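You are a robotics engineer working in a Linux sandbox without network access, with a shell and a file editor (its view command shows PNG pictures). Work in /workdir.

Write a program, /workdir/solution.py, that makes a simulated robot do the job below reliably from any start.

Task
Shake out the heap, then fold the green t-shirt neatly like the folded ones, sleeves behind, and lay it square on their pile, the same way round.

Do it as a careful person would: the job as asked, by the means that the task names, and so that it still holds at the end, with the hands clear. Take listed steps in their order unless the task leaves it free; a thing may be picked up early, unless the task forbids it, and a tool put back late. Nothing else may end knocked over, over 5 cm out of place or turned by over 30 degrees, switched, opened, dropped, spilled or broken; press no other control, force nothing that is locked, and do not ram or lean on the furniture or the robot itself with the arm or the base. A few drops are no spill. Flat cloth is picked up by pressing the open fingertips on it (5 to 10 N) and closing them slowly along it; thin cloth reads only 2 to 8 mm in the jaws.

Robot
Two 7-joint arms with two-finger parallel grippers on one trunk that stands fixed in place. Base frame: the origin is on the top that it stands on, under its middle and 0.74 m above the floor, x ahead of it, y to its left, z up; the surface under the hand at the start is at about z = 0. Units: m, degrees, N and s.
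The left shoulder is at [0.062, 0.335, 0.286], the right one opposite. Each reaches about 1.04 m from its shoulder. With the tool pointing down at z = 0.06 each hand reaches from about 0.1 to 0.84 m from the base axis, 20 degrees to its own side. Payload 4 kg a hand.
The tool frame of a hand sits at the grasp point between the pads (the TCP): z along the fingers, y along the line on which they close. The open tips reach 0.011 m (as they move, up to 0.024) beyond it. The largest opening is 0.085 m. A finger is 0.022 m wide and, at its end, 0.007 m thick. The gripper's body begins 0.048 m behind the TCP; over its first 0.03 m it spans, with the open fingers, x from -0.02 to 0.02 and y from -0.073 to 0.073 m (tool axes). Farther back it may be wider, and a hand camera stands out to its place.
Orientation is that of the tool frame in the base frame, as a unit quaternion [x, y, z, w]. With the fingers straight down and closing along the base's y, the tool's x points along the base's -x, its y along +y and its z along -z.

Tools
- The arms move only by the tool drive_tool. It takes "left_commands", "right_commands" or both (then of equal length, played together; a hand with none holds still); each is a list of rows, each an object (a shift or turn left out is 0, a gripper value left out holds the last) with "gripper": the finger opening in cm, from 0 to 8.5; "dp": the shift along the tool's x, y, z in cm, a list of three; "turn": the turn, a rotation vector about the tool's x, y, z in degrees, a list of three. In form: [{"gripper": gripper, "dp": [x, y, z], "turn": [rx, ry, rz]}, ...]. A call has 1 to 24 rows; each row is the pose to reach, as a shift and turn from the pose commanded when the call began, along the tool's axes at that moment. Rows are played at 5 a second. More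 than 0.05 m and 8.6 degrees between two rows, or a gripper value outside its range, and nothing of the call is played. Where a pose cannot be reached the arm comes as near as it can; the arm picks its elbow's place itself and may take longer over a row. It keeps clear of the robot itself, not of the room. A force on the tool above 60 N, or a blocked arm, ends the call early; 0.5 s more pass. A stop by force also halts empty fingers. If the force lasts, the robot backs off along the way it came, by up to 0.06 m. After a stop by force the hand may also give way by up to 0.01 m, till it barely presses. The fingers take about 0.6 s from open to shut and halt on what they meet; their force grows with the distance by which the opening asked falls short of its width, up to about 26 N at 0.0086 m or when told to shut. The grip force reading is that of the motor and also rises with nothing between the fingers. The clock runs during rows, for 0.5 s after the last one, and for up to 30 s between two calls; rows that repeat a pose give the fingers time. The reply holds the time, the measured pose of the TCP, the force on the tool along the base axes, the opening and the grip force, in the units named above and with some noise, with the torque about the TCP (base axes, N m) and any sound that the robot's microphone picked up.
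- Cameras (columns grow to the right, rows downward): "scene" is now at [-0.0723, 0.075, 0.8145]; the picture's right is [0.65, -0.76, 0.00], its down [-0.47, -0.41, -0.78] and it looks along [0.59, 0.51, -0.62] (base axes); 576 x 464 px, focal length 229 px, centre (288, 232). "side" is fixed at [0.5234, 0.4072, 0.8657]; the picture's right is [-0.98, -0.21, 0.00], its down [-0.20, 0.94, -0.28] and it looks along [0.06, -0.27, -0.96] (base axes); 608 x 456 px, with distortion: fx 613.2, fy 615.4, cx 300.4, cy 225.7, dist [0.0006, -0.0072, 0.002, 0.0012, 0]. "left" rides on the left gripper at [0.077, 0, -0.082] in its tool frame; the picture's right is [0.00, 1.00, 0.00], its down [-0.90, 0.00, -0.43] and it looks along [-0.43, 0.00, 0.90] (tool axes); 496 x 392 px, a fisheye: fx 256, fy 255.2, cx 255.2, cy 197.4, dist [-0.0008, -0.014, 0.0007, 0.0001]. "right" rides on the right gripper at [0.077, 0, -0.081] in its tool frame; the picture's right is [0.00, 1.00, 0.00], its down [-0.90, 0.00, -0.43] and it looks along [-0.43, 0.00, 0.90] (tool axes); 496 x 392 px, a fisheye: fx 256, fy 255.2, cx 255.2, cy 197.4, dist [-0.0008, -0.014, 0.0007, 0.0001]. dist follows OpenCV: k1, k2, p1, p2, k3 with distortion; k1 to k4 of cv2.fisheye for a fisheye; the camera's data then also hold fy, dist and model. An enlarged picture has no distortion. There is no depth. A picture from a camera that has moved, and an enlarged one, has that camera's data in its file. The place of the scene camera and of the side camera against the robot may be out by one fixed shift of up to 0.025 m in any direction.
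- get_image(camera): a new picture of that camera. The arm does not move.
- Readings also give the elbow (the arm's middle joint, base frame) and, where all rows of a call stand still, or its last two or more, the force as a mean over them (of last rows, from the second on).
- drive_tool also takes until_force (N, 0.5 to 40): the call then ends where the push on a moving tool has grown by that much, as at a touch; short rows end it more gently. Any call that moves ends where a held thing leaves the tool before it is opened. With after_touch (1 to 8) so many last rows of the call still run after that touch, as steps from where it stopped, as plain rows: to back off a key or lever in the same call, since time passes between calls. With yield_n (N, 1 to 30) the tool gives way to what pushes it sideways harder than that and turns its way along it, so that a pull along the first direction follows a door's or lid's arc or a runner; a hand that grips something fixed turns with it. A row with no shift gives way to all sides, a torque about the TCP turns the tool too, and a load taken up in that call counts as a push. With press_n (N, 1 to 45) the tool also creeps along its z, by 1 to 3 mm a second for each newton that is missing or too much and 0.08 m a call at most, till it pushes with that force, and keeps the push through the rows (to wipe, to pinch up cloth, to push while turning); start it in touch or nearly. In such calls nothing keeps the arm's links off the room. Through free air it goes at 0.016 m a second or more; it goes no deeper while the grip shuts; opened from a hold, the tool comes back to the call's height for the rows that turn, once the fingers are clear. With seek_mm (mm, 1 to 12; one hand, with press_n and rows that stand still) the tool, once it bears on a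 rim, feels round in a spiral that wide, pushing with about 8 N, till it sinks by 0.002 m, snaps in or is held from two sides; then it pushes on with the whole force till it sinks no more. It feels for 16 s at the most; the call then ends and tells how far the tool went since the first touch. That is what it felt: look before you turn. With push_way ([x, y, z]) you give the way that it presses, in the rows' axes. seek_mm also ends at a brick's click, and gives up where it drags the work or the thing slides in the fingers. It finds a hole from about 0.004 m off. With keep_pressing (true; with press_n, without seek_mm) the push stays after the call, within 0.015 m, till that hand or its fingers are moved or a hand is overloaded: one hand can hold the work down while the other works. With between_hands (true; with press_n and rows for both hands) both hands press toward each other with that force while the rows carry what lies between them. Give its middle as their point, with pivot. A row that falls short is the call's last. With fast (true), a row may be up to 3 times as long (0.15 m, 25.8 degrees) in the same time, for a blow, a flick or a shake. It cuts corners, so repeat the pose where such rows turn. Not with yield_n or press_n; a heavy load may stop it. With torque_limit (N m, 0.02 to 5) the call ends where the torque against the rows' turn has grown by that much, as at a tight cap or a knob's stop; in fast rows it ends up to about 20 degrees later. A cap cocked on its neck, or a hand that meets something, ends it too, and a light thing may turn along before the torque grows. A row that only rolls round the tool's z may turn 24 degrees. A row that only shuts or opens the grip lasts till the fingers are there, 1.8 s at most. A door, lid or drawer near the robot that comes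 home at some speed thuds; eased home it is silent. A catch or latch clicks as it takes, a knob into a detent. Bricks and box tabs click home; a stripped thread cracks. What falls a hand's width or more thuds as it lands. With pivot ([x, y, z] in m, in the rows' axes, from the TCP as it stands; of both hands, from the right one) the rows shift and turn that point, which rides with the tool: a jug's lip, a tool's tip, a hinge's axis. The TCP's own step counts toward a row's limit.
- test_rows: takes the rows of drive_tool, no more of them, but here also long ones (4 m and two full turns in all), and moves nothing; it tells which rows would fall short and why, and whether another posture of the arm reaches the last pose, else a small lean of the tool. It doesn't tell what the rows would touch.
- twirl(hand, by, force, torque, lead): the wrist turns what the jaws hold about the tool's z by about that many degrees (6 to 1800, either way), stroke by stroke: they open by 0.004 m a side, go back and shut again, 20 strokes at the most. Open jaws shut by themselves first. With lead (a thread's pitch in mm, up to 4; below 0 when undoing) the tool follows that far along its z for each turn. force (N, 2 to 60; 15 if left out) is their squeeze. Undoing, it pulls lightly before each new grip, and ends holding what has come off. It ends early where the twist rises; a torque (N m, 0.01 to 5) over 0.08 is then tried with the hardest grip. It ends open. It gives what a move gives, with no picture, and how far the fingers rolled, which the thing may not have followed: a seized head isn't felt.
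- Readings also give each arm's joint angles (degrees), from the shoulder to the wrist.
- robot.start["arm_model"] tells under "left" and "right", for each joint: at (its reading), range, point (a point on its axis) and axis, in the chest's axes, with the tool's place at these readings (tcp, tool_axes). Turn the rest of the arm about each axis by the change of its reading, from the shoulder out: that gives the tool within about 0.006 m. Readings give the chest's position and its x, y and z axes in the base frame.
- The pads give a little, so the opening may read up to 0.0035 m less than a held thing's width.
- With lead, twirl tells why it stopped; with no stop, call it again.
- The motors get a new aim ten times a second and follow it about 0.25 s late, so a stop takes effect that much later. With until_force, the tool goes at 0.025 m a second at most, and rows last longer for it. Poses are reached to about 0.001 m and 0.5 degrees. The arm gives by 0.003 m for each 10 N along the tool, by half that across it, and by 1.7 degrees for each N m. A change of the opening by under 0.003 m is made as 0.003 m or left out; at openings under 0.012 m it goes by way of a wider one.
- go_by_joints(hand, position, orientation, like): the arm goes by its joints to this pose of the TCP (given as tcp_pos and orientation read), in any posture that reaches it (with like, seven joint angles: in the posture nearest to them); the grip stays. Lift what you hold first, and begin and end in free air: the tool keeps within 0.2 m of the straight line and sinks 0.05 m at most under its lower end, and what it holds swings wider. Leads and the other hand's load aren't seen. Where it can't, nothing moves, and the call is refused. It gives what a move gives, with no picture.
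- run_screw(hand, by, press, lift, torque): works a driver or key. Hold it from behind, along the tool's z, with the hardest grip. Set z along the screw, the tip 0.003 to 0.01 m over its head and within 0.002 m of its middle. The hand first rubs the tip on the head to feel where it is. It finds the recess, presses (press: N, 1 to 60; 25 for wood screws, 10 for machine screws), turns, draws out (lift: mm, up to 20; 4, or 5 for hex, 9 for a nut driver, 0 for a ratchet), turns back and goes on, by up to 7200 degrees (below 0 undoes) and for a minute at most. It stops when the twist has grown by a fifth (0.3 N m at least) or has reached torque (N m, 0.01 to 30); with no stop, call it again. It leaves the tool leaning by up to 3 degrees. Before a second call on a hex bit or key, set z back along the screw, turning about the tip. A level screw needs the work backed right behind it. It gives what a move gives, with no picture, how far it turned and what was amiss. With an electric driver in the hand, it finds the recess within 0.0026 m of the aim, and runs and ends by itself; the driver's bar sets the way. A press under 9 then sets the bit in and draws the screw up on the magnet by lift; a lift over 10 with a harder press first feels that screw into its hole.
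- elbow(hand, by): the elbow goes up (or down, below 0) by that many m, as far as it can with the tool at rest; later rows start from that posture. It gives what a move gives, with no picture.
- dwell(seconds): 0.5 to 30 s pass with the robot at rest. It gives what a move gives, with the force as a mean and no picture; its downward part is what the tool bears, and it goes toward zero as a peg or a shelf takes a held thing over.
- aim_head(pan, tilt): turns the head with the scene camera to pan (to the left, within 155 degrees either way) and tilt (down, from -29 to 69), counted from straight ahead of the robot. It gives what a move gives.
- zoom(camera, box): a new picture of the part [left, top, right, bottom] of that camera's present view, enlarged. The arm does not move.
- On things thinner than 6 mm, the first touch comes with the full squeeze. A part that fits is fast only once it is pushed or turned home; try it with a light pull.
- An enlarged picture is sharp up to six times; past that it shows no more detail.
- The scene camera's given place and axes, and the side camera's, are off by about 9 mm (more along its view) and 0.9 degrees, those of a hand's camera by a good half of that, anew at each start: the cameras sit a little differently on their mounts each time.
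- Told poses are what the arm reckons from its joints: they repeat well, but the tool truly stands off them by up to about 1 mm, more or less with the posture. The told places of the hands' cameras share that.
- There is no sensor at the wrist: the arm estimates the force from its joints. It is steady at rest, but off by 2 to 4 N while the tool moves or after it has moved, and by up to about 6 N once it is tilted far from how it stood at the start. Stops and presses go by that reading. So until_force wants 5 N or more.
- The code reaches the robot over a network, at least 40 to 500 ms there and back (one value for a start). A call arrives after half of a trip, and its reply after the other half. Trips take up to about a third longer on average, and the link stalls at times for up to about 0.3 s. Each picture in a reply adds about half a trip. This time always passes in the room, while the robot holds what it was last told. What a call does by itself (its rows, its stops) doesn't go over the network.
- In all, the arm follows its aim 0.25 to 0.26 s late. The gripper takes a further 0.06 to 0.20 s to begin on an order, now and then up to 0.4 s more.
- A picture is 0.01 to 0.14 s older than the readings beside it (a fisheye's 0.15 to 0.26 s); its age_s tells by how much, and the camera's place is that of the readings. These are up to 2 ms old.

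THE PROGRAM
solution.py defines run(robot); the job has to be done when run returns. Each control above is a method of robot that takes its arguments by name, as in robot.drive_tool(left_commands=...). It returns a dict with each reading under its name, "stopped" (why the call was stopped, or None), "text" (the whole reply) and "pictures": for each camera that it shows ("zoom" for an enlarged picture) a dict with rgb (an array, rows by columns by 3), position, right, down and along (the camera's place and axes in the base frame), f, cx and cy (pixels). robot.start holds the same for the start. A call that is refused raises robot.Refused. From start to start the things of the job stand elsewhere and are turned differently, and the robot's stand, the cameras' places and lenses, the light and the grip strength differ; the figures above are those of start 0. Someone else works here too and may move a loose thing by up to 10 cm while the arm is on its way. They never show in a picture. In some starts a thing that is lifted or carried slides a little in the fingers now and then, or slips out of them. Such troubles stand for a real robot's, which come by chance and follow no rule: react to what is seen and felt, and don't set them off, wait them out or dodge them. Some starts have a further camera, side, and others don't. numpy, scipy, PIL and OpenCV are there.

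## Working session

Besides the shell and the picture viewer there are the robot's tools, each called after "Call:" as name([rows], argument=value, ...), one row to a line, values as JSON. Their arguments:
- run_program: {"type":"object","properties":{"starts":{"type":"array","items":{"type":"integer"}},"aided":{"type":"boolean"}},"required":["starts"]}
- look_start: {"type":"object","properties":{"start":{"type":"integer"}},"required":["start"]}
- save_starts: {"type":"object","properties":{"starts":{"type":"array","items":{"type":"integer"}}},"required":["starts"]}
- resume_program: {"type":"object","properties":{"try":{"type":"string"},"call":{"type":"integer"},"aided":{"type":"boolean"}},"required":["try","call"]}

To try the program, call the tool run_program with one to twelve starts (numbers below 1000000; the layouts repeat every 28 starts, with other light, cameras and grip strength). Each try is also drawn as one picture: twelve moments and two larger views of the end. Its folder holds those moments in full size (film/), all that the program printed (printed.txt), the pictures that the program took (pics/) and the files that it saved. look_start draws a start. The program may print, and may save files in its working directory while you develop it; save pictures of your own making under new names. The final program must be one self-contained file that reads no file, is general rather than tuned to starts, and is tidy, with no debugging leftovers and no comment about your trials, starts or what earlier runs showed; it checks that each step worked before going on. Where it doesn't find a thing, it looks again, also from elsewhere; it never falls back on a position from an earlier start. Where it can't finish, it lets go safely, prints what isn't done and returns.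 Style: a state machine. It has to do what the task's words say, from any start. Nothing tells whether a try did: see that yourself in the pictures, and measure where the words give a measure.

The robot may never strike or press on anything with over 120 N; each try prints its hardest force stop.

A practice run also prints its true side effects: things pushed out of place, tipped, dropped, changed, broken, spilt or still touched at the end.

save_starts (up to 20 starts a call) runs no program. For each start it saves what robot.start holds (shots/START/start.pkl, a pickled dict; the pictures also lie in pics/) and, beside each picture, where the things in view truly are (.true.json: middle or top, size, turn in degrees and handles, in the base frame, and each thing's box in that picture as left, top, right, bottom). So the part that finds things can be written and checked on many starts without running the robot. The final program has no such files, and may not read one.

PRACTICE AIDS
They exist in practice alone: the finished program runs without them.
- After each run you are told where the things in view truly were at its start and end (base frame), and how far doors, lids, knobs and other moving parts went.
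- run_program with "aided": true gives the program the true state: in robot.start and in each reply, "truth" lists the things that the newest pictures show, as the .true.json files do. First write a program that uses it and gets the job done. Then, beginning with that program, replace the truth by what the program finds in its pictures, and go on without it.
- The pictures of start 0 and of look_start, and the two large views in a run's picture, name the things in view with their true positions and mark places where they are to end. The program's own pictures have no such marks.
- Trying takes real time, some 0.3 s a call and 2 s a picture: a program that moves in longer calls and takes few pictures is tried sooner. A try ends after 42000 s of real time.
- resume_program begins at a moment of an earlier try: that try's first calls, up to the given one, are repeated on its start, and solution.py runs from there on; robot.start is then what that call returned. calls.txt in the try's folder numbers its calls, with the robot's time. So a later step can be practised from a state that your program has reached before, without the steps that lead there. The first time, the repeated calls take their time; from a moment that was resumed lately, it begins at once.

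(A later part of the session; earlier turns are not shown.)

```bash
cd /workdir; cat dev/plan.py; cat dev/job.py
```

```text
from mot import *

SPOTS = Grid((0.08, -0.6), (0.8, 0.6), 0.015).xy.reshape(-1, 2)
HOLD_FOLD = 0.072
EDGE_LEANS = np.array([0, 6, -6, 12, -12, 18, -18, 24, -24])


def facing(left, right):
    """The direction in which two hands face together."""
    return wrap(angle_of(left - right) - 90)


def pinch_rooms(hand, xy, inward, base=0.0):
    """The arm's room for a pinch across an edge, at each lean along that edge."""
    shape = (-1,) + (1,) * (np.ndim(xy) - 1)
    leans = np.multiply.outer(EDGE_LEANS.reshape(shape), unit(inward + 90)) + base
    return np.minimum(reach_margin(hand, xy, 0.0, leans), 0.04 - 0.0012 * np.abs(EDGE_LEANS).reshape(shape))


def patch(*rows):
    """Points across a shape that is given as (y, half width) rows."""
    return np.array([(x, y) for y, half in rows for x in np.linspace(-half, half, 7)])


HUNG_BY_SLEEVES = patch((0, 0.18), (0.07, 0.16), (0.14, 0.16), (0.21, 0.165), (0.29, 0.17))
LYING_OPEN = patch((0, 0.17), (0.08, 0.17), (0.16, 0.16), (0.25, 0.2), (0.33, 0.225), (0.39, 0.13), (0.43, 0.05))


class Spots:
    """Every spot on the table as the origin of a frame, all turned the same way."""

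    def __init__(self, up):
        self.up = up

    def world(self, local):
        return SPOTS + turned(local, self.up - 90)


class Bench:
    """The free part of the table and what the hands reach of it."""

    def __init__(self, table, pile):
        self.table, self.pile = table, pile
        free = ROOM.fill(table)
        free[ROOM.fill(rectangle(pile.origin, TRAY_SIZE, pile.up)) > 0] = 0
        for foot, radius in (((0, 0), 0.085), (shoulder('left'), 0.065), (shoulder('right'), 0.065)):
            free[norm(ROOM.xy - foot) < radius] = 0
        self.free, self.maps = ROOM.depth(free), {}

    def room(self, xy):
        return ROOM.read(self.free, xy)

    def reach(self, hand, xy, level):
        """The room of a hand at a named height, or in a pinch whose level is the direction in which it closes."""
        level = level if isinstance(level, str) else round(level / 10) % 18 * 10
        if (hand, level) not in self.maps:
            heights = {'upright': (0.0, 0), 'low': (0.02, 20), 'middle': (0.22, 36), 'high': (0.45, 50)}
            self.maps[hand, level] = (can_reach(hand, ROOM.xy, *heights[level]) if level in heights
                                      else pinch_rooms(hand, ROOM.xy, level).max(0))
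        return ROOM.read(self.maps[hand, level], xy)

    def both(self, *stations):
        """The least room of the two hands over stations (level, left, right)."""
        return np.minimum.reduce([room for level, a, b in stations
                                  for room in (self.reach('left', a, level), self.reach('right', b, level), arms_apart(a, b))])

    def either(self, *stations):
        return np.maximum(self.both(*stations), self.both(*[(level, b, a) for level, a, b in stations]))

    def best_spot(self, score, signs=(-1, 1)):
        """The score, frame and sign with the highest score."""
        best = (-np.inf, None, None)
        for up, sign in itertools.product(range(-180, 180, 10), signs):
            turn = abs(wrap(up + 90 + 90 * sign))
            if turn <= 110:
                value = score(Spots(up), sign) - 0.00005 * turn
                if value.max() > best[0]:
                    best = (value.max(), Frame(SPOTS[value.argmax()], up), sign)
        return best

    def lay_room(self, end, sign, span, hang, shape):
        """The room of hands and cloth in a lay that ends at y = 0 with the left hand at x = sign * span / 2."""
        x, at = sign * span / 2, end.world
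        reach = self.both(*[(level, at((x, y)), at((-x, y))) for level, y in (('low', 0), ('middle', hang / 2), ('high', hang + 0.06))])
        return reach, np.minimum.reduce([self.room(at(p)) for p in shape])

    def fold_room(self, hem):
        """The room of the hands in all the folds of a shirt that lies open."""
        x, at = HOLD_FOLD, lambda x, y: hem.world((x, y))
        sides = [self.either((hem.up + 90, at(s * 0.155, 0.02), at(s * 0.23, 0.32)), ('low', at(s * 0.03, 0.02), at(-s * 0.05, 0.32)))
                 for s in (-1, 1)]
        half = self.both(*[(level, at(-x, y), at(x, y)) for level, y in ((hem.up, 0), (hem.up, 0.2), ('low', 0.42))])
        return np.minimum.reduce([*sides, half])


def rating(reach, room):
    return np.minimum(2 * reach, 0.04) + np.minimum(room, 0.03) + 3 * (np.minimum(2 * reach, 0) + np.minimum(room, 0)) + 0.05 * (reach + room)
from plan import *

HOVER = 0.13


def parked(hand):
    return pose((0.34, 0.46 * SIDE[hand]), 0.34, 0, grip=0.085)


class Bite:
    """A pinch across an edge: one finger lands `deep` inside it, the other beside it."""

    def __init__(self, edge, inward, deep, thick=0.0, beside=0.01):
        self.inward, self.deep, self.thick, self.opening = inward, deep, thick, deep + beside
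        self.grip = edge + deep * unit(inward)
        self.at = self.grip - self.opening / 2 * unit(inward)


class Hands:
    """Pinching, carrying and letting go of cloth."""

    def __init__(self, rig):
        self.rig = rig

    def headings(self, bites, stations):
        """Wrist headings for the bites that last through the stations (places, turn), and each hand's lean from the other."""
        options = {}
        for hand, bite in bites.items():
            found = []
            for heading in wrap(bite.inward + 90) + np.arange(-360, 361, 180):
                twist = max(abs(heading + turn - bearing(hand, at[hand])) for at, turn in [({hand: bite.at}, 0), *stations])
                gap = bites[OTHER[hand]].at - bite.at if len(bites) > 1 else np.ones(2)
                found.append((twist + 1000 * (twist > 160), heading, norm(gap) < 0.25 and gap @ unit(heading) > 0))
            options[hand] = found
        choices = [dict(zip(options, c)) for c in itertools.product(*options.values())]
        best = min(choices, key=lambda c: sum(0.5 * o[0] for o in c.values()) + 90 * sum(o[2] for o in c.values()) ** 3)
        self.rig.log('headings', best)  #DBG
        return {h: o[1] for h, o in best.items()}, 14.0 * any(o[2] for o in best.values())

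    def pinch(self, bites, headings, apart=0.0, floor=0.0):
        rig, low = self.rig, {}
        for hand, bite in bites.items():
            lean = math.degrees(bite.thick / bite.opening) * unit(bite.inward)
            if apart:
                lean = lean + apart * unit(angle_of(bites[OTHER[hand]].at - bite.at))
            lean = lean + EDGE_LEANS[pinch_rooms(hand, bite.at, bite.inward, lean).argmax()] * unit(bite.inward + 90)
            low[hand] = pose(bite.at, floor + 0.006 + bite.thick + 0.0002 * norm(lean), headings[hand], lean, bite.opening)
            rig.log('pinch', hand, low[hand])  #DBG
        hover = {h: within_reach(h, p[:2], floor + HOVER, p[3], p[4:6], p[6]) for h, p in low.items()}
        rig.travel(hover, HOVER)
        rig.move({h: [within_reach(h, p[:2], p[2] + 0.025, p[3], p[4:6]), p] for h, p in low.items()}, 0.2)
        now = {h: rig.pose(h) for h in bites}
        stopped = rig.play({h: [p] * 3 + [shifted(p, grip=0.0)] for h, p in now.items()}, press_n=7)
        if stopped:
            raise Failed(stopped)
        self.check_hold(bites)

    def check_hold(self, hands):
        for hand in hands:
            if self.rig.opening(hand) < 0.001:
                raise Failed(f'the {hand} hand holds no cloth')

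    def let_go(self, ways, sweep):
        """Open, brush the edge on in the way it travelled, and rise."""
        now = {h: self.rig.pose(h) for h in ways}
        [self.rig.picture(h) for h in ways]  #DBG
        opened = {h: self.rig.opening(h) + 0.022 for h in ways}
        self.rig.move({h: [shifted(p, grip=opened[h]), shifted(p),
                           *[within_reach(h, p[:2] + far * unit(ways[h]), p[2] + up, p[3], p[4:6]) for far, up in ((sweep, 0), (sweep + 0.008, 0.04))]]
                       for h, p in now.items()}, 0.1)


class Carry:
    """Two hands that hold one edge and move as one."""

    def __init__(self, hands, bites, end, sign, span, hang, floor=0.0, lift_from=0.0):
        self.hands, self.rig, self.end, self.span, self.hang, self.floor = hands, hands.rig, end, span, hang, floor
        left, right = bites['left'].at, bites['right'].at
        self.aim = facing(end.world((sign, 0)), end.origin)
        self.now = np.array([*(left + right) / 2, lift_from, facing(left, right), norm(left - right)])
        stations = [(self.places(self.state(y, 0)), self.aim - self.now[3]) for y in (0, hang + 0.06)]
        headings, self.apart = hands.headings(bites, stations)
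        self.offset = {h: headings[h] - self.now[3] for h in HANDS}
        hands.pinch(bites, headings, self.apart, lift_from)
        self.body = unit(bites['left'].inward) + unit(bites['right'].inward)

    def state(self, y, z):
        return np.array([*self.end.world((0, y)), self.floor + z, self.aim, self.span])

    def places(self, state):
        return {h: state[:2] + SIDE[h] * state[4] / 2 * unit(state[3] + 90) for h in HANDS}

    def poses(self, states, step=0.04):
        path = {h: [] for h in HANDS}
        for state in states:
            change = state - self.now
            count = max(1, math.ceil(max((norm(change[:3]) + abs(change[4]) / 2) / step, abs(change[3]) / 6)))
            for s in np.linspace(self.now, state, count + 1)[1:]:
                for h, xy in self.places(s).items():
                    lean = self.apart * np.clip((0.32 - s[4]) / 0.07, 0, 1) * unit(s[3] - 90 * SIDE[h])
                    path[h].append(within_reach(h, xy, s[2], self.offset[h] + s[3], lean))
            self.now = state
        return path

    def lift(self, span=None):
        top = self.state(self.hang + 0.06, self.hang + 0.04)
        top[4] = span or self.span
        clear = self.now + [0, 0, 0.04, 0, 0]
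        free = self.now + [*(0.15 * self.hang * self.body), 0, 0, 0]
        free = free + 0.3 * (top - free)
        free[2] = top[2] - 0.03
        self.rig.move(self.poses([clear, free, top], 0.036), rest=1)
        self.hands.check_hold(HANDS)

    def stretch(self, most):
        """Draw the hands apart till the cloth is taut."""
        wide = np.append(self.now[:4], most)
        self.rig.play(self.rig.rows({h: p[-1] for h, p in self.poses([wide], 1.0).items()}, 0.05), until_force=5)
        self.hands.check_hold(HANDS)
        self.span = self.now[4] = norm(self.rig.pose('left')[:2] - self.rig.pose('right')[:2]) - 0.015

    def shake(self):
        top = self.now.copy()
        self.rig.move(self.poses([top - [0, 0, 0.07, 0, 0], top] * 3, 0.1), 0.7, rest=1)
        self.hands.check_hold(HANDS)

    def lay(self, height, sweep):
        states = [self.state(self.hang + 0.04, self.hang + 0.005), self.state(0.04, height + 0.008), self.state(0, height)]
        self.rig.move(self.poses(states, 0.036), rest=1)
        self.hands.check_hold(HANDS)
        self.hands.let_go({h: self.end.up + 180 for h in HANDS}, sweep)


def fold(hands, bites, line, across, heights, sweep, tilt=0.0):
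    """Turn the held edge over the line through the point `line`, in the direction `across`."""
    rig, way = hands.rig, unit(across)
    radius = {h: (line - b.grip) @ way for h, b in bites.items()}
    ends = {h: b.grip + (2 * radius[h] - 0.01 - b.opening / 4) * way for h, b in bites.items()}
    headings, apart = hands.headings(bites, [(ends, 0)])
    hands.pinch(bites, headings, apart)
    count = math.ceil(max(6, 3 * max(radius.values()) / 0.034))
    path = {h: [] for h in bites}
    for h, b in bites.items():
        lean = apart * unit(angle_of(bites[OTHER[h]].at - b.at))
        first = rig.pose(h)[4:6] - lean
        most = max([t for t in np.arange(0, tilt + 1, 5) if reach_margin(h, ends[h], heights[h], lean - t * way) > 0.01], default=0)
        for share in np.linspace(0, 1, count + 1)[1:]:
            along, rise = (1 - math.cos(math.pi * share)) / 2, math.sin(math.pi * share)
            z = 0.004 + along * (heights[h] - 0.004) + 0.8 * radius[h] * rise
            path[h].append(within_reach(h, b.at + along * (ends[h] - b.at), z, headings[h], lean - most * share * way + first * (1 - along)))
    rig.move(path, rest=1)
    hands.check_hold(bites)
    hands.let_go({h: across for h in bites}, sweep)
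```

```bash
cd /workdir; cat dev/exp4.py
```

```text
import sys; sys.path.insert(0, '/workdir/dev')
import pickle, traceback
from job import *

STARTS = [6, 0, 7, 24, 8, 2, 9, 14, 1, 19, 27, 11]
def which(robot):
    for i in range(28):
        s = pickle.load(open(f'/workdir/shots/{i}/start.pkl', 'rb'))
        if i in STARTS and np.allclose(s['left_tcp_pos'], robot.start['left_tcp_pos'], atol=0.002) and np.allclose(s['right_tcp_pos'], robot.start['right_tcp_pos'], atol=0.002): return i

FLAT = mirrored([(0.161, 0), (0.161, 0.26), (0.205, 0.243), (0.247, 0.322), (0.132, 0.39), (0.064, 0.424), (0.052, 0.438), (0.03, 0.43), (0, 0.427)][::-1])

class Job:
    def __init__(s, robot):
        s.robot = robot; s.rig = Rig(robot); s.hands = Hands(s.rig); s.log = s.rig.log
        s.i = robot.i if type(robot).__name__ == 'Fake2' else which(robot); k = s.k = STARTS.index(s.i)
        s.deep = (0.022, 0.029)[(k // 2) % 2]
        s.sweep, s.tilt = ((0.0, 0), (0.03, 0), (0.0, 35))[k % 3]
        s.calibrated = False; s.shaken = False
        s.log('START', s.i, 'deep', s.deep, 'sweep', s.sweep, 'tilt', s.tilt)

    def expect(s, poly, hem=None, up=None):
        if type(s.robot).__name__ == 'Fake2': s.robot.expect(poly, hem, up)

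    def look(s, tag, half=0.3, height=0.52, z=0.004, **k):
        rig = s.rig
        for attempt in range(2):
            rig.travel({s.eye: rig.view_pose(s.eye, s.where, height, **k), OTHER[s.eye]: parked(OTHER[s.eye])}, 0.16)
            o = Outline.of_shirt(rig.close_up(s.eye, s.where, half), s.where, z)
            s.log('LOOK', tag, 'call', rig.n, 'area', o.area, o.whole, {k: v for k, v in rig.things['green t-shirt'].items() if k not in ('name', 'box', 'corners')})
            s.where = o.centre
            if o.whole: break
            half = 0.34
        return o

    def survey(s):
        rig = s.rig
        for h in sorted(HANDS, key=lambda h: -SIDE[h] * rig.tcp(h)[1]):
            rig.settle_posture(h, pose((0.42, 0.30 * SIDE[h]), 0.40, 0, (20, 0)))
        L = pickle.load(open('/workdir/dev/layouts.pkl', 'rb'))[s.i]
        seed = L['tray'][1]; s.where = L['green']; s.table = L['table']
        s.eye = 'left' if seed[1] > 0 else 'right'
        s.see_pile(seed)
        return s.inspect

    def see_pile(s, seed):
        rig = s.rig
        rig.travel({s.eye: rig.view_pose(s.eye, seed, 0.48), OTHER[s.eye]: parked(OTHER[s.eye])}, 0.16)
        fit, s.pile = find_pile(rig.close_up(s.eye, seed, 0.22), seed)
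        y = rig.things['folded yellow t-shirt']
        s.log('PILE call', rig.n, fit, s.pile.origin, s.pile.up, 'err', s.pile.origin - y['centre'][:2], wrap(s.pile.up - y['yaw'] - 90))
        s.bench = Bench(s.table, s.pile)
        rig.call('aim_head', pan=float(np.clip(angle_of(s.pile.origin) * 0.5, -30, 35)), tilt=52)

    def inspect(s):
        o = s.look('inspect'); s.outline = o; sh = s.shirt = Shirt(o)
        s.log('hem', sh.hem_fit, 'neck', sh.neck_fit, 'len', sh.length, 'skew', wrap(sh.axis.up - sh.hem.up), 'truth corners', sh.hem.local(np.array(s.rig.things['green t-shirt']['own_corners'][:2])).ravel())
        if sh.hem_fit < 0.72 or not s.shaken: return s.shake_out
        if not s.calibrated: return s.calibrate
        g = s.rig.things['green t-shirt']; C = np.array(g['own_corners'])[:, :2]; a, b = C[1] - C[0], np.array(g['centre'][:2]) - C[0]
        s.face_up = a[0] * b[1] - a[1] * b[0] > 0
        if sh.length > 0.375 and sh.neck_fit > 0.7:
            s.log('mark', collar_mark(o.view, sh.neck, 0.003), 'face_up', s.face_up, 'sleeves', sh.sleeve(-1), sh.sleeve(1))
            if not s.face_up: return s.fold_sides
        return s.spread

    def calibrate(s):
        rig = s.rig; pics = [s.outline.view.pic]; az = bearing(s.eye, s.where)
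        for roll in (-110, 110):
            rig.travel({s.eye: rig.view_pose(s.eye, s.where, 0.5, rolls=(roll,), aside=0.06 * unit(az + roll))}, 0.16)
            pics.append(rig.close_up(s.eye, s.where, 0.3).pic)
        rig.fix[s.eye] = camera_fix(pics, 0.004); s.calibrated = True
        s.log('FIX', rig.fix[s.eye] * 1000)
        s.see_pile(s.pile.origin)
        return s.inspect

    def shake_out(s):
        bench = s.bench
        bites = [Bite(p, d + 180, 0.04, beside=0.012) for p, d in s.outline.tips()[0]]
        room = s.pair_room
        left, right = max((bites, bites[::-1]), key=lambda b: room(*b))
        s.log('tips', left.at, right.at, room(left, right))
        if room(left, right) < 0.004: return lambda: s.pull(bites)
        def score(at, sign):
            reach, free = bench.lay_room(at, sign, 0.38, 0.28, HUNG_BY_SLEEVES)
            again = bench.either((at.up, at.world((0.15, 0.29)), at.world((-0.15, 0.29))))
            return rating(np.minimum(reach, again - 0.01), free - 0.02)
        value, end, sign = bench.best_spot(score); s.log('PLAN', value, end.origin, end.up, sign)
        c = Carry(s.hands, {'left': left, 'right': right}, end, sign, 0.38, 0.29)
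        s.where = end.world((0, 0.14))
        c.lift(0.3); c.stretch(0.48); s.log('SPAN', c.span); c.shake(); c.lay(0.01, 0.0); s.shaken = True
        s.expect(end.world(mirrored([(0, 0.29), (0.161, 0.29), (0.155, 0.05), (0.21, 0.03), (0.2, -0.01), (0, 0)])), end.world([(0.16, 0.29), (-0.16, 0.29)]))
        return s.inspect

    def pull(s, bites):
        bench, rig = s.bench, s.rig; best = None
        for b, rest in (bites, bites[::-1]):
            gap = norm(SPOTS - rest.at)
            other = SPOTS + (rest.at - SPOTS) * np.minimum(1, 0.34 / (gap + 1e-6))[:, None]
            for h in HANDS:
                reach = np.minimum(bench.either(('upright', SPOTS, other)) - 0.03, bench.reach(h, SPOTS, 'low'))
                value = rating(np.minimum(reach, bench.reach(h, b.at, b.inward)), np.minimum(bench.room(SPOTS) - 0.04, bench.room((SPOTS + other) / 2) - 0.06))
                value = value - 0.08 * norm(SPOTS - b.at) - 0.5 * np.maximum(0.27 - gap, 0)
                if best is None or value.max() > best[0]: best = (value.max(), h, b, SPOTS[value.argmax()], other[value.argmax()])
        _, h, b, to, other = best; turn = wrap(angle_of(other - to) - b.inward); s.log('PULL', best[0], h, b.at, to, turn)
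        rig.travel({OTHER[h]: parked(OTHER[h])}, 0.16) if OTHER[h] == s.eye else None
        headings, _ = s.hands.headings({h: b}, [({h: to}, turn)])
        s.hands.pinch({h: b}, headings); p = rig.pose(h)
        rig.move({h: [shifted(p, z=0.03), within_reach(h, to, 0.03, headings[h] + turn), within_reach(h, to, 0.01, headings[h] + turn)]}, 0.2)
        s.hands.let_go({h: angle_of(to - other)}, 0.0); s.where = (to + other) / 2
        f = Frame(to, angle_of(other - to)); d = norm(other - to); s.expect(f.world(mirrored([(0, -0.02), (0.08, d / 2), (0, d + 0.02)])))
        return s.inspect

    def spread(s):
        bench, sh, o = s.bench, s.shirt, s.outline; hem = sh.hem; bites = {}
        for side in (-1, 1):
            x = o.edge(hem, 0, side, 0.015, 0.04) - side * 0.014
            bites[side] = Bite(hem.world((x, o.edge(hem, 1, -1, x - 0.006, x + 0.006))), hem.up, s.deep)
        span = norm(bites[1].at - bites[-1].at) + 0.004; sign = -1
        rooms = {m: s.pair_room(bites[m], bites[-m]) for m in (-1, 1)}
        mine = 1 if s.face_up else -1
        final = rooms[mine] > -0.004
        if not final: mine = -mine
        def score(end, sign):
            reach, free = bench.lay_room(end, sign, span, 0.41, LYING_OPEN)
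            if final: return rating(np.minimum(reach, bench.fold_room(end)), free)
            l, r = end.world((0.15, 0.01)), end.world((-0.15, 0.01))
            return rating(np.minimum(reach, bench.both((end.up, l, r), (end.up, r, l)) - 0.015), np.minimum.reduce([free + 0.04, bench.room(l) - 0.03, bench.room(r) - 0.03]))
        value, end, sign = bench.best_spot(score, (-1,)); s.log('PLAN', value, end.origin, end.up, 'final' if final else 'swap', 'reversed' if sign != mine else 'same', 'span', span, rooms)
        c = Carry(s.hands, {'left': bites[mine], 'right': bites[-mine]}, end, sign, span, 0.41)
        s.where = end.world((0, 0.21)); c.lift(); c.shake(); c.lay(0.008, s.sweep)
        s.expect(end.world(FLAT), end.world([(-0.16, 0), (0.16, 0)]), not final)
        return s.inspect

    def pair_room(s, l, r):
        return min(pinch_rooms('left', l.at, l.inward).max(), pinch_rooms('right', r.at, r.inward).max(), arms_apart(l.at, r.at))

    def assign(s, a, b, *more):
        room = lambda l, r: s.pair_room(l, r) - 0.0001 * abs(facing(l.at, r.at))
        l, r = max(((a, b), (b, a)), key=lambda p: room(*p)); s.log('assign room', room(l, r))
        return {'left': l, 'right': r}

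    def fold_sides(s):
        sh = s.shirt; axis = sh.axis; o = s.outline; L = sh.length; half = PILE_SIZE[0] / 2
        first = 1 if np.array([1, 0]) @ unit(axis.up - 90) > 0 else -1
        for side in (first, -first):
            x = o.edge(axis, 0, side, 0.015, 0.04); y = o.edge(axis, 1, -1, x - side * 0.02 - 0.008, x - side * 0.02 + 0.008) + 0.014
            across = axis.up + 90 * side; tip = sh.sleeve(side)
            bites = s.assign(Bite(axis.world((x, y)), across, s.deep), Bite(axis.world(tip - [0, 0.004]), across, 0.034))
            heights = {h: 0.009 if b.deep < 0.03 else 0.014 for h, b in bites.items()}
            s.log('FOLD side', side, 'hem', x, y, 'tip', tip)
            fold(s.hands, bites, axis.world((side * half, 0)), across, heights, s.sweep, s.tilt)
            s.expect(axis.world(np.clip(FLAT, [-half if side < 0 or side != first else -1, -1], [half if side > 0 or side != first else 1, 1])))
            o = sh.outline = s.look('side fold')
            line = np.vstack([NECK_LINE + [0, L], HEM_LINE[(np.abs(HEM_LINE[:, 0]) < 0.06) | ((HEM_LINE[:, 0] * side < 0) & (side == first))]])
            was = axis; axis = sh.axis = o.settle(axis, line, 0.004)
            s.log('shift', was.local(axis.origin), wrap(axis.up - was.up), 'edges', np.array([[o.edge(axis, 0, g, y - 0.01, y + 0.01) for y in np.arange(0.02, L - 0.04, 0.05)] for g in (-1, 1)]))
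        s.outline = o; s.axis = axis; s.length = L
        return s.fold_hem

    def centred(s, o, axis, low, high):
        ys = np.linspace(low, high, 7); e = np.array([[o.edge(axis, 0, g, y - 0.01, y + 0.01) for y in ys] for g in (-1, 1)])
        k, b = np.polyfit(ys, e.mean(0), 1); s.log('centred widths', e[1] - e[0], k, b)
        return axis.moved(b, 0, -math.degrees(k))

    def fold_hem(s):
        o = s.outline; axis = s.centred(o, s.axis, 0.04, s.length - 0.06); top = s.length; found = []
        for side in (-1, 1):
            x = o.edge(axis, 0, side, 0.015, 0.04) - side * 0.016
            found.append(Bite(axis.world((x, o.edge(axis, 1, -1, x - 0.006, x + 0.006))), axis.up, s.deep + 0.004, thick=0.003))
        bites = s.assign(*found); y = top - PILE_SIZE[1] + 0.006
        fold(s.hands, bites, axis.world((0, y)), axis.up, {h: 0.02 for h in HANDS}, s.sweep, s.tilt)
        s.expect(axis.world(np.clip(FLAT, [-0.093, y], [0.093, 1])))
        s.where = axis.world((0, top - 0.113)); s.axis = Frame(s.where, axis.up)
        s.see_pile(s.pile.origin); s.see_pack('hem fold')
        return s.stack

    def see_pack(s, tag, z=0.012):
        o = s.outline = s.look(tag, 0.22, 0.48, z)
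        f = s.centred(o, Frame(o.centre, s.axis.up), -0.07, 0.06); y = o.edge(f, 1, -1, -0.05, 0.05)
        s.axis = f.moved(0, y); s.log('PACK', tag, s.axis.origin, s.axis.up, 'top', np.array([o.edge(s.axis, 1, 1, x - 0.004, x + 0.004) for x in (-0.08, -0.052, 0, 0.052, 0.08)]), 'in pile', s.pile.local(s.axis.origin), wrap(s.axis.up - s.pile.up))

    def fold_bites(s):
        o, axis = s.outline, s.axis; found = {}
        for side in (-1, 1):
            x = o.edge(axis, 0, side, 0.015, 0.04) - side * 0.02
            found[side] = Bite(axis.world((x, o.edge(axis, 1, -1, x - 0.006, x + 0.006))), axis.up, s.deep + 0.008, thick=0.005, beside=0.012)
        return found

    def carry_two(s, end, floor, tag):
        found = s.fold_bites(); span = norm(found[1].at - found[-1].at); x = span / 2
        def room(mine):
            return min(s.pair_room(found[mine], found[-mine]) + 0.02, s.bench.both(*[('middle', end.world((-mine * x, y)), end.world((mine * x, y))) for y in (0, 0.28)]) + 0.02)
        mine = max((-1, 1), key=room); s.log('CARRY', tag, mine, room(mine))
        if room(mine) < 0 and floor: s.log('wrong parity'); return False
        c = Carry(s.hands, {'left': found[mine], 'right': found[-mine]}, end, -mine, span, 0.22, floor)
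        c.lift(); s.rig.picture('scene'); c.lay(0.012, 0.0); s.done(end, floor, tag); return True

    def done(s, end, floor, tag):
        s.expect(end.moved(0, 0.1).world(PILE_LINE))
        s.where = end.world((0, 0.1)); s.axis = end; s.see_pack(tag, floor + 0.012)
        s.log('aimed', end.origin, end.up, 'got', end.local(s.axis.origin), wrap(s.axis.up - end.up))

    def carry_one(s, end, floor, tag, flip, hang=0.22, lift_from=0.0):
        rig, h, axis = s.rig, s.eye, s.axis
        b = Bite(axis.origin, axis.up, s.deep + 0.016, thick=0.005, beside=0.012)
        turn = wrap(end.up + 180 * flip - axis.up); top = end.world((0, hang + 0.06))
        headings, _ = s.hands.headings({h: b}, [({h: top}, turn), ({h: end.origin}, turn)]); hd = headings[h]
        s.hands.pinch({h: b}, headings, floor=lift_from); p = rig.pose(h)
        if hang:
            rig.move({h: [shifted(p, z=0.04), within_reach(h, axis.world((0, 0.06)), floor + hang + 0.02, hd), within_reach(h, top, floor + hang + 0.04, hd + turn)]}, 0.18, rest=1)
            rig.picture('scene')
            rig.move({h: [within_reach(h, end.world((0, y)), floor + z, hd + turn) for y, z in ((hang + 0.04, hang + 0.005), (0.04, 0.02), (0, 0.012))]}, 0.18, rest=1)
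        else:
            rig.move({h: [shifted(p, z=0.006), within_reach(h, end.origin, floor + 0.012, hd + turn)]}, 0.1, rest=1)
        s.hands.let_go({h: end.up + 180}, 0.0); s.done(end, floor, tag)

    def stack(s):
        end = s.pile.moved(0, -0.103)
        if s.i in (1, 27): s.carry_two(end, PILE_TOP, 'two hands on pile')
        elif s.i in (24, 11):
            s.carry_two(s.axis.moved(0, 0.3, 180), 0.0, 'table flip')
            s.carry_one(end, PILE_TOP, 'one hand on pile', 0)
        else: s.carry_one(end, PILE_TOP, 'one hand flip on pile', 1)
        if s.i in (24, 14): return s.tray
        s.carry_one(s.axis.moved(0.01 * (s.k % 2), -0.03, 0), PILE_TOP, 'slide on pile', 0, hang=0, lift_from=PILE_TOP)

    def tray(s):
        rig, h = s.rig, s.eye; t = rig.things['laundry tray']; f = Frame(t['centre'], s.pile.up + wrap(t['yaw'] + 90 - s.pile.up))
        b = Bite(f.world((0, 0.15)), f.up + 180, 0.018, beside=0.01); way = unit(f.up + s.k % 4 * -10)
        hd = s.hands.headings({h: b}, [({h: b.at + 0.2 * way}, 0)])[0][h]
        p = pose(b.at, 0.005, hd, 12 * unit(b.inward), b.opening)
        rig.travel({h: shifted(p, z=0.13, grip=b.opening)}, 0.13)
        rig.move({h: [shifted(p, z=0.02), p, shifted(p, grip=0.0), shifted(p)]}, 0.15); s.log('TRAY', t)
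        rig.move({h: shifted(p, 0.2 * way)}, 0.1); rig.picture('scene'); s.log('TRAY', rig.things['laundry tray'], rig.things['folded yellow t-shirt'])
        rig.move({h: [shifted(p), shifted(p), shifted(p, grip=0.028), shifted(p), shifted(p, z=0.1)]}, 0.1)
        s.look('after tray', 0.22, 0.48, 0.06); s.log('TRAY', rig.things['laundry tray'], rig.things['folded yellow t-shirt'])

def run(robot):
    job = Job(robot); state = job.survey; fails = 0; steps = 0
    while state and steps < 16 and job.rig.last['clock'] < 270:
        steps += 1; job.log('STATE', state.__name__, job.rig.last['clock'])
        try: state = state()
        except Failed as e:
            job.log('FAILED', state.__name__, e); print('FAILED', state.__name__, e); fails += 1
            if fails > 2 or state.__name__ in ('stack', 'tray'): break
            if 'holds no' in str(e) or 'left the' in str(e): job.deep += 0.006
            job.rig.move({h: shifted(job.rig.pose(h), grip=0.05) for h in HANDS}); state = job.inspect
    print('end', job.rig.last['clock'])
```

```bash
cd /workdir; cat dev/fake.py dev/dry.py dev/data.py dev/kin.py dev/zs.py dev/why.py dev/jh.py; ls; ls runs; ls shots; ls shots/0 shots/0/pics
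```

```text
"""A kinematic stand-in for the robot, to catch program errors and reach problems before a slow try."""
import sys; sys.path.insert(0, '/workdir/dev')
import pickle, json, glob, copy, numpy as np
from scipy.spatial.transform import Rotation as Rot
class Fake:
    class Refused(Exception): pass
    def __init__(s, i):
        s.start = pickle.load(open(f'/workdir/shots/{i}/start.pkl', 'rb')); th = {}
        for f in glob.glob(f'/workdir/shots/{i}/pics/*.true.json'):
            for t in json.load(open(f))['things']: th[t['name']] = t
        s.start['truth'] = list(th.values()); s.st = {k: v for k, v in s.start.items() if k not in ('pictures', 'arm_model')}; s.st['text'] = ''
    def go_by_joints(s, hand, position, orientation, like):
        s.st[hand + '_tcp_pos'] = position; s.st[hand + '_orientation'] = orientation; return dict(s.st)
    def aim_head(s, **k): return dict(s.st)
    def dwell(s, **k): return dict(s.st)
    def get_image(s, camera): return {'text': '', 'pictures': s.start['pictures'], 'truth': s.st['truth']}
    def zoom(s, camera, box):
        assert box[2] > box[0] + 5 and box[3] > box[1] + 5, box
        return {'text': '', 'pictures': {'zoom': s.start['pictures']['scene']}, 'truth': s.st['truth']}
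    def drive_tool(s, left_commands=None, right_commands=None, fast=False, **k):
        json.dumps([left_commands, right_commands, k])
        for h, rows in (('left', left_commands), ('right', right_commands)):
            if not rows: continue
            assert len(rows) <= 24
            P, R = np.array(s.st[h + '_tcp_pos']), Rot.from_quat(s.st[h + '_orientation']); p0, r0 = P, R
            for row in rows:
                p, r = P + R.apply(np.array(row['dp']) / 100), R * Rot.from_rotvec(row['turn'], degrees=True)
                m = 3 if fast else 1
                if np.linalg.norm(p - p0) > 0.05 * m or np.degrees((r0.inv() * r).magnitude()) > 8.6 * m: raise s.Refused('row too long')
                w = p - 0.309 * r.apply([0, 0, 1]) - [0.06, 0.33 if h == 'left' else -0.33, 0.286]
                if not 0.245 < np.linalg.norm(w) < 0.733 or np.hypot(*w[:2]) < 0.12: print('!!! REACH', h, p.round(3), np.linalg.norm(w), np.hypot(*w[:2]))
                p0, r0 = p, r
                if 'gripper' in row: assert 0 <= row['gripper'] <= 8.5; s.st[h + '_grip_width'] = max(row['gripper'] / 100, 0.004)
            s.st[h + '_tcp_pos'] = p.round(4).tolist(); s.st[h + '_orientation'] = r.as_quat().tolist()
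        s.st['clock'] = round(s.st['clock'] + 0.2 * len(left_commands or right_commands) + 0.7, 1)
        return dict(s.st)

import cv2, os
from cloth import *
class Fake2(Fake):
    def __init__(s, i):
        super().__init__(i); s.i = i; L = pickle.load(open('/workdir/dev/layouts.pkl', 'rb'))[i]
        th = {t['name']: t for t in s.st['truth']}; c, up = L['tray'][1], L['tray'][2]
        if 'folded yellow t-shirt' in th: up = th['folded yellow t-shirt']['yaw'] + 90; c = th['folded yellow t-shirt']['centre'][:2]
        elif abs(wrap(up + 90)) > 90: up += 180
        s.pile = Frame(c, up); s.table = L['table']
        for n in ('folded yellow t-shirt', 'laundry tray'): th[n] = {'name': n, 'centre': [*c, 0.03], 'yaw': up - 90}
        g = th.setdefault('green t-shirt', {'name': 'green t-shirt', 'centre': [*L['green'], 0], 'own_corners': [[*L['green'], 0]] * 2 + [[*(L['green'] + d), 0] for d in ([0.1, 0], [-0.1, 0])]})
        s.g = g; s.st['truth'] = s.start['truth'] = list(th.values())
        A, B = np.array(g['own_corners'])[2:, :2]; d = np.linalg.norm(A - B)
        s.cloth = Frame(A, angle_of(B - A)).world(mirrored([(0, -0.02), (0.08, d / 2), (0, d + 0.02)]))
        s.mount = {}
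        for h in ('left', 'right'):
            v = View(s.start['pictures'][h]); T = Rot.from_quat(s.start[h + '_orientation']).as_matrix()
            s.mount[h] = (T.T @ (v.at - s.start[h + '_tcp_pos']), T.T @ v.axes, v.pic)
        s.err = np.array([0.003, -0.004, 0.004, 0.005, -0.006, 0.004]); s.trace = []
    def expect(s, poly, hem, up):
        s.cloth = poly; s.g['centre'] = [*poly.mean(0), 0]
        if hem is not None:
            a, b = hem[1] - hem[0], poly.mean(0) - hem[0]; face_up = s.i % 2 if up is None else up
            if (a[0] * b[1] - a[1] * b[0] > 0) != bool(face_up): hem = hem[::-1]
            s.g['own_corners'] = [[*p, 0] for p in (*hem, *hem)]
        s.trace.append(poly)
    def test_rows(s, **k): return {'text': ''}
    def zoom(s, camera, box):
        o, ax, pic = s.mount[camera]; T = Rot.from_quat(s.st[camera + '_orientation']).as_matrix(); r, d, a = (T @ ax).T
        v = View({**pic, 'position': s.st[camera + '_tcp_pos'] + T @ o, 'right': r, 'down': d, 'along': a})
        l, t, rr, b = box; rays = v.rays(np.array([[(l + rr) / 2, (t + b) / 2], [l, (t + b) / 2], [rr, (t + b) / 2]])) @ v.axes.T
        a = rays[0]; r = np.cross(d, a); r /= np.linalg.norm(r); d = np.cross(a, r)
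        z = {'position': v.at, 'right': r, 'down': d, 'along': a, 'f': 248 / np.tan(np.arccos(rays[1] @ rays[2]) / 2), 'cx': 248, 'cy': 248, 'rgb': np.zeros((496, 496, 3), np.uint8) + np.uint8([140, 95, 60])}
        true = View(z, s.err)
        on = np.linalg.norm(s.cloth.mean(0) - s.pile.origin) < 0.08
        for poly, h, col in ((s.table[1:-1], 0, (220, 170, 90)), (rectangle(s.pile.origin, TRAY_SIZE, s.pile.up), 0.014, (90, 55, 40)), (s.pile.world(np.vstack([PILE_LINE])), 0.04, (215, 170, 55)), (s.cloth, 0.004 + 0.056 * on, (80, 135, 90))):
            uv = true.pixels(np.column_stack([poly, np.full(len(poly), h)]))
            if np.abs(uv).max() < 5000: cv2.fillPoly(z['rgb'], [np.rint(uv * 16).astype(np.int32)], col, cv2.LINE_AA, 4)
        return {'text': '', 'pictures': {'zoom': z}, 'truth': s.st['truth']}
def draw(f, path=None):
    im = np.full((260, 260, 3), 255, np.uint8)
    px = lambda p: np.rint(np.stack([130 - (np.atleast_2d(p)[:, 1] - 0.1) * 180, 220 - np.atleast_2d(p)[:, 0] * 180], -1)).astype(np.int32)
    cv2.fillPoly(im, [px(f.table)], (150, 210, 240)); cv2.fillPoly(im, [px(rectangle(f.pile.origin, TRAY_SIZE, f.pile.up))], (40, 60, 110))
    for q in ((0, 0), (0.06, 0.33), (0.06, -0.33)): cv2.circle(im, tuple(px(q)[0]), 9, (0, 0, 0), -1)
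    for k, p in enumerate(f.trace): cv2.polylines(im, [px(p)], True, [(255, 0, 0), (0, 150, 0), (0, 0, 255), (200, 0, 200)][k % 4])
    cv2.putText(im, str(f.i), (5, 25), 0, 0.7, (0, 0, 0), 2); return im
import sys; sys.path.insert(0,'/workdir/dev')
import os, time, importlib, traceback
from fake import *
mod=importlib.import_module(sys.argv[1]); ims=[]
for i in map(int,sys.argv[2:]):
    os.makedirs(f'/tmp/dry/{i}',exist_ok=True); os.chdir(f'/tmp/dry/{i}'); os.system('rm -f debug.txt log.jsonl')
    f=Fake2(i); t=time.time(); print('== start',i)
    try: mod.run(f)
    except Exception: traceback.print_exc()
    print('cpu %.1f'%(time.time()-t)); os.system("grep -E 'PLAN|PULL|CARRY|assign|FIX|parity' debug.txt | cut -c1-120"); ims.append(draw(f))
while len(ims)%7: ims.append(ims[0]*0)
cv2.imwrite('/workdir/view/dry.png',np.vstack([np.hstack(ims[k:k+7]) for k in range(0,len(ims),7)]))
import sys; sys.path.insert(0,'/workdir/dev')
import json, glob, os, re, numpy as np, cv2
from vis import *
from geo import loadpic
def calls(run): return [json.loads(l) for l in open(run+'/log.jsonl')]
def files(run):
    """call number -> picture file"""
    L=[d for d in calls(run) if d['name'] in ('zoom','get_image')]
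    fs=[f for f in sorted(glob.glob(run+'/pics/*.png')) if not os.path.basename(f).startswith('000')]
    assert len(fs)==len(L),(len(fs),len(L))
    return {d['n']:f for d,f in zip(L,fs)}
def truth(run,n):
    out={}
    for d in calls(run)[:n]:
        t=d['rep'].get('truth'); t=t.get('things') if isinstance(t,dict) else t
        out.update({x['name']:x for x in t or []})
    return out
def looks(run):
    F=files(run)
    return [(tag,int(n),F[int(n)]) for tag,n in re.findall(r'^LOOK (.*?) call (\d+)',open(run+'/debug.txt').read(),re.M)]
def rect(view, c, deg, half, res, z):
    n=int(2*half/res); u=(np.arange(n)-n/2)*res
    X,Y=np.meshgrid(u,-u)
    xy=np.asarray(c)[:2]+turned(np.dstack([X,Y]),deg-90)
    uv=view.pixels(np.dstack([xy,np.full(X.shape,z)])).astype(np.float32)
    return cv2.remap(view.rgb,uv[...,0],uv[...,1],cv2.INTER_CUBIC)
def marks(im,half,res,step=0.05):
    im=im.copy(); n=im.shape[0]
    for a in np.arange(-0.3,0.31,step):
        for b in np.arange(-0.3,0.31,step):
            cv2.circle(im,(int(round(n/2+a/res)),int(round(n/2+b/res))),1 if abs(a)>1e-6 and abs(b)>1e-6 else 2,(255,0,0),-1)
    return im
def sheet(ims,cols,out):
    ims=list(ims)
    while len(ims)%cols: ims.append(ims[0]*0)
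    cv2.imwrite(out,np.vstack([np.hstack(ims[k:k+cols]) for k in range(0,len(ims),cols)])[:,:,::-1])
def tile(f,W,label,crop=True):
    im=cv2.imread(f)[:,:,::-1].copy()
    if crop:
        b=blobs(green_mask(im))
        if b:
            ys,xs=np.nonzero(b[0]); h=int(max(np.ptp(xs),np.ptp(ys))*0.5*1.12+22); cx,cy=(xs.min()+xs.max())//2,(ys.min()+ys.max())//2
            im=cv2.copyMakeBorder(im,400,400,400,400,cv2.BORDER_CONSTANT)[400+cy-h:400+cy+h,400+cx-h:400+cx+h]
    k=W/max(im.shape[:2]); im=cv2.resize(im,None,fx=k,fy=k,interpolation=cv2.INTER_AREA if k<1 else cv2.INTER_CUBIC)[:W,:W]
    im=cv2.copyMakeBorder(im,0,W-im.shape[0],0,W-im.shape[1],cv2.BORDER_CONSTANT)
    cv2.putText(im,label,(3,14),0,0.5,(0,0,255),2); return im
import numpy as np, pickle
from scipy.spatial.transform import Rotation as Rot
from scipy.optimize import least_squares
class Arm:
    def __init__(s, m, chest=(0,0,0.2857)):
        s.at=np.array(m['at']); s.pt=np.array(m['point'])+chest; s.ax=np.array(m['axis']); s.ax/=np.linalg.norm(s.ax,axis=1)[:,None]
        s.tcp=np.array(m['tcp'])+chest; s.R=np.array(m['tool_axes']).T; s.rng=np.array(m['range'])
    def fk(s,q):
        R=np.eye(3); t=np.zeros(3); pts=[]; axs=[]
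        for i in range(7):
            pts.append(R@s.pt[i]+t); axs.append(R@s.ax[i])
            Ri=Rot.from_rotvec(s.ax[i]*np.radians(q[i]-s.at[i])).as_matrix()
            t=t+R@(s.pt[i]-Ri@s.pt[i]); R=R@Ri
        return R@s.tcp+t, R@s.R, np.array(pts), np.array(axs)
if __name__=='__main__':
    np.set_printoptions(precision=3,suppress=True)
    s=pickle.load(open('shots/6/start.pkl','rb'))
    for h in ('left','right'):
        a=Arm(s['arm_model'][h])
        for q in ([0]*7,[0,20,0,80,0,80,0],[30,20,0,80,0,80,0],[0,20,0,80,0,80,30]):
            p,R,pts,ax=a.fk(q); print(h,q,p,'x',R[:,0],'z',R[:,2])
        print(a.fk([0]*7)[2],a.fk([0]*7)[3])
    for i in range(28):
        s=pickle.load(open(f'shots/{i}/start.pkl','rb')); print(i,s['left_joint angles'],s['right_joint angles'])
from data import *
# usage: zs.py out run cols width starts... : the last LOOK pictures of each start, tagged
out,run,cols,W=sys.argv[1],sys.argv[2],int(sys.argv[3]),int(sys.argv[4]); ims=[]
for s in sys.argv[5:]:
    row=[tile(f,W,f'{s} #{n} {tag}') for tag,n,f in looks(f'runs/{run}_start{s}')[1:][-cols:]]
    ims+=row+[np.zeros((W,W,3),np.uint8)]*(cols-len(row))
sheet(ims,cols,out)
from data import *
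run=sys.argv[1]
for s in sys.argv[2:]:
    d=f'runs/{run}_start{s}'; L={c['n']:c for c in calls(d)}; T=open(d+'/debug.txt').read().split('\n'); n=0
    for k,l in enumerate(T):
        m=re.match(r'  #(\d+) ',l)
        if m: n=int(m.group(1))
        if l.startswith('FAILED'):
            print('==',s,n,l[:100]); 
            for x in T[k-3:k]: print('   ',x.strip()[:150])
            t=L[n]['rep']['text']; print('    TEXT',' | '.join(x for x in t.split('\n') if not re.match(r'^(left|right)[_ ](tcp|ori|force|mom|grip|fing|joint a|elbow|mean|joints allow)|^clock|^chest|^head|^truth',x))[:420])
from data import *
run,s,h=sys.argv[1:4]; lo,hi=map(int,sys.argv[4:6])
sh=np.array([0.06,0.33 if h=='left' else -0.33])
for c in calls(f'runs/{run}_start{s}'):
    r=c['rep']
    if lo<=c['n']<=hi and h+'_tcp_pos' in r and (h+'_commands' in c['kw'] or c['name']=='go_by_joints'):
        p=np.array(r[h+'_tcp_pos']); z=Rot.from_quat(r[h+'_orientation']).apply([0,0,1]); w=p-0.309*z
        print(c['n'],'tcp',p.round(2),'wrist r %.2f az %4.0f h %.2f'%(np.linalg.norm(w[:2]-sh),angle_of(w[:2]-sh),w[2]-0.286),[int(a) for a in r[h+'_joint angles']],np.round(r[h+'_elbow'],2))
dev
pics
runs
shots
solution.py
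start0
view
003_start6
004_start6
005_start6
005_start7
005_start8
005_start9
006_start0
006_start14
006_start16
006_start2
006_start22
006_start24
006_start25
006_start27
006_start6
006_start7
006_start8
006_start9
007_start6
008_start7
009_start7
011_start0
011_start1
011_start11
011_start14
011_start19
011_start2
011_start24
011_start27
011_start6
011_start7
011_start8
011_start9
0
1
10
11
12
13
14
15
16
17
18
19
2
20
21
22
23
24
25
26
27
3
4
5
6
7
8
9
shots/0:
pics
start.pkl

shots/0/pics:
000_left.json
000_left.png
000_left.true.json
000_right.json
000_right.png
000_right.true.json
000_scene.json
000_scene.png
000_scene.true.json
000_side.json
000_side.png
000_side.true.json
```

```bash
cd /workdir; cat shots/0/pics/000_scene.true.json | head -150; python3 - <<'E'
import pickle,json
s=pickle.load(open('shots/0/start.pkl','rb'))
print(s.keys())
print(json.dumps(s['arm_model'],default=str)[:3000])
E
```

```text
{"time_s": 0.0, "things": [{"name": "green t-shirt", "centre": [0.623, 0.316, 0.032], "corners": [[0.515, 0.305, 0.002], [0.734, 0.264, 0.004], [0.736, 0.321, 0.004], [0.523, 0.395, 0.008]], "top_z": 0.111, "own_corners": [[0.69, 0.359, 0.001], [0.63, 0.316, 0.001], [0.531, 0.377, 0.001], [0.709, 0.276, 0.001]], "lies_open": 0.21, "neck": [0.539, 0.294, 0.005], "box": [322, 251, 369, 288]}, {"name": "folded yellow t-shirt", "centre": [0.403, 0.537, 0.037], "size": [0.189, 0.229, 0.021], "yaw": -129.0, "tilt": 0, "foot_top_z": [0.027, 0.048], "box": [266, 253, 307, 289]}, {"name": "folded red t-shirt", "centre": [0.408, 0.542, 0.016], "size": [0.189, 0.229, 0.021], "yaw": -131.0, "tilt": 0, "foot_top_z": [0.004, 0.028], "box": [262, 285, 303, 291]}, {"name": "laundry tray", "centre": [0.402, 0.541, 0.007], "size": [0.25, 0.3, 0.014], "yaw": -130.0, "tilt": 0,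 "foot_top_z": [0.0, 0.014], "box": [259, 251, 318, 301]}]}dict_keys(['stopped', 'text', 'clock', 'left_tcp_pos', 'left_orientation', 'left_force', 'left_moment', 'left_grip_width', 'left_finger_force', 'left_joint angles', 'left_elbow', 'right_tcp_pos', 'right_orientation', 'right_force', 'right_moment', 'right_grip_width', 'right_finger_force', 'right_joint angles', 'right_elbow', 'chest position', 'chest axes', 'head pan, tilt', 'pictures', 'arm_model'])
{"left": {"at": [18.31, 20.41, 56.59, 84.31, -17.0, 84.29, -141.63], "range": [[-175.0, 175.0], [-126.0, 126.0], [-175.0, 175.0], [2.0, 145.0], [-175.0, 175.0], [-117.0, 117.0], [-175.0, 175.0]], "point": [[0.06, 0.33, -0.1283], [0.0617, 0.3351, 0.0], [0.1334, 0.3181, 0.1972], [0.2066, 0.2901, 0.3925], [0.3731, 0.4137, 0.3702], [0.456, 0.4789, 0.3598], [0.4563, 0.4789, 0.1924]], "axis": [[0.0, 0.0, -1.0], [0.3142, 0.9494, 0.0], [0.3311, -0.1096, 0.9372], [-0.5697, 0.7685, 0.2912], [0.7813, 0.6164, -0.0981], [-0.6193, 0.7851, 0.0002], [0.0009, 0.001, -1.0]], "slides": [false, false, false, false, false, false, false], "tcp": [0.4564, 0.479, 0.0503], "tool_axes": [[-1.0, 0.0017, -0.0009], [0.0017, 1.0, 0.001], [0.0009, 0.001, -1.0]]}, "right": {"at": [46.94, 37.99, 0.74, 59.25, -0.5, 82.68, 133.77], "range": [[-175.0, 175.0], [-126.0, 126.0], [-175.0, 175.0], [2.0, 145.0], [-175.0, 175.0], [-117.0, 117.0], [-175.0, 175.0]], "point": [[0.06, -0.33, -0.1283], [0.0639, -0.3337, 0.0], [0.157, -0.2434, 0.1658], [0.2408, -0.1444, 0.3316], [0.3791, 0.0095, 0.3053], [0.4515, 0.0856, 0.2919], [0.4515, 0.086, 0.1245]], "axis": [[0.0, 0.0, 1.0], [-0.7306, 0.6828, 0.0], [-0.4203, -0.4497, -0.7881], [-0.7236, 0.6902, -0.0079], [-0.6854, -0.7172, 0.126], [-0.7229, 0.691, 0.0008], [-0.0004, -0.0016, 1.0]], "slides": [false, false, false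, false, false, false, false], "tcp": [0.4516, 0.0862, -0.0176], "tool_axes": [[-1.0, -0.0011, -0.0004], [-0.0011, 1.0, 0.0016], [0.0004, 0.0016, -1.0]]}}
```

```bash
cd /workdir; python3 dev/zs.py view/a.jpg 011 7 260 0 24 8 11 14; ls view | head -50; grep -h -E "STATE|end" runs/011_start24/debug.txt | head -30; tail -3 runs/011_start24/printed.txt
```

```text
a.jpg
a.png
b.jpg
c.jpg
c6.png
c7.png
c8.png
c9.png
dry.png
dry1.png
m_left0.jpg
m_left1.jpg
m_right0.jpg
m_right1.jpg
m_scene0.jpg
m_scene1.jpg
o.jpg
STATE survey 0.0
STATE inspect 19.4
STATE shake_out 21.3
STATE <lambda> 21.3
STATE inspect 34.5
STATE shake_out 37.1
STATE inspect 66.8
STATE calibrate 70.6
STATE inspect 85.2
STATE spread 87.9
STATE inspect 116.7
STATE spread 120.2
STATE inspect 147.9
STATE fold_sides 151.1
STATE fold_hem 186.6
STATE stack 215.0
end 264.7
```

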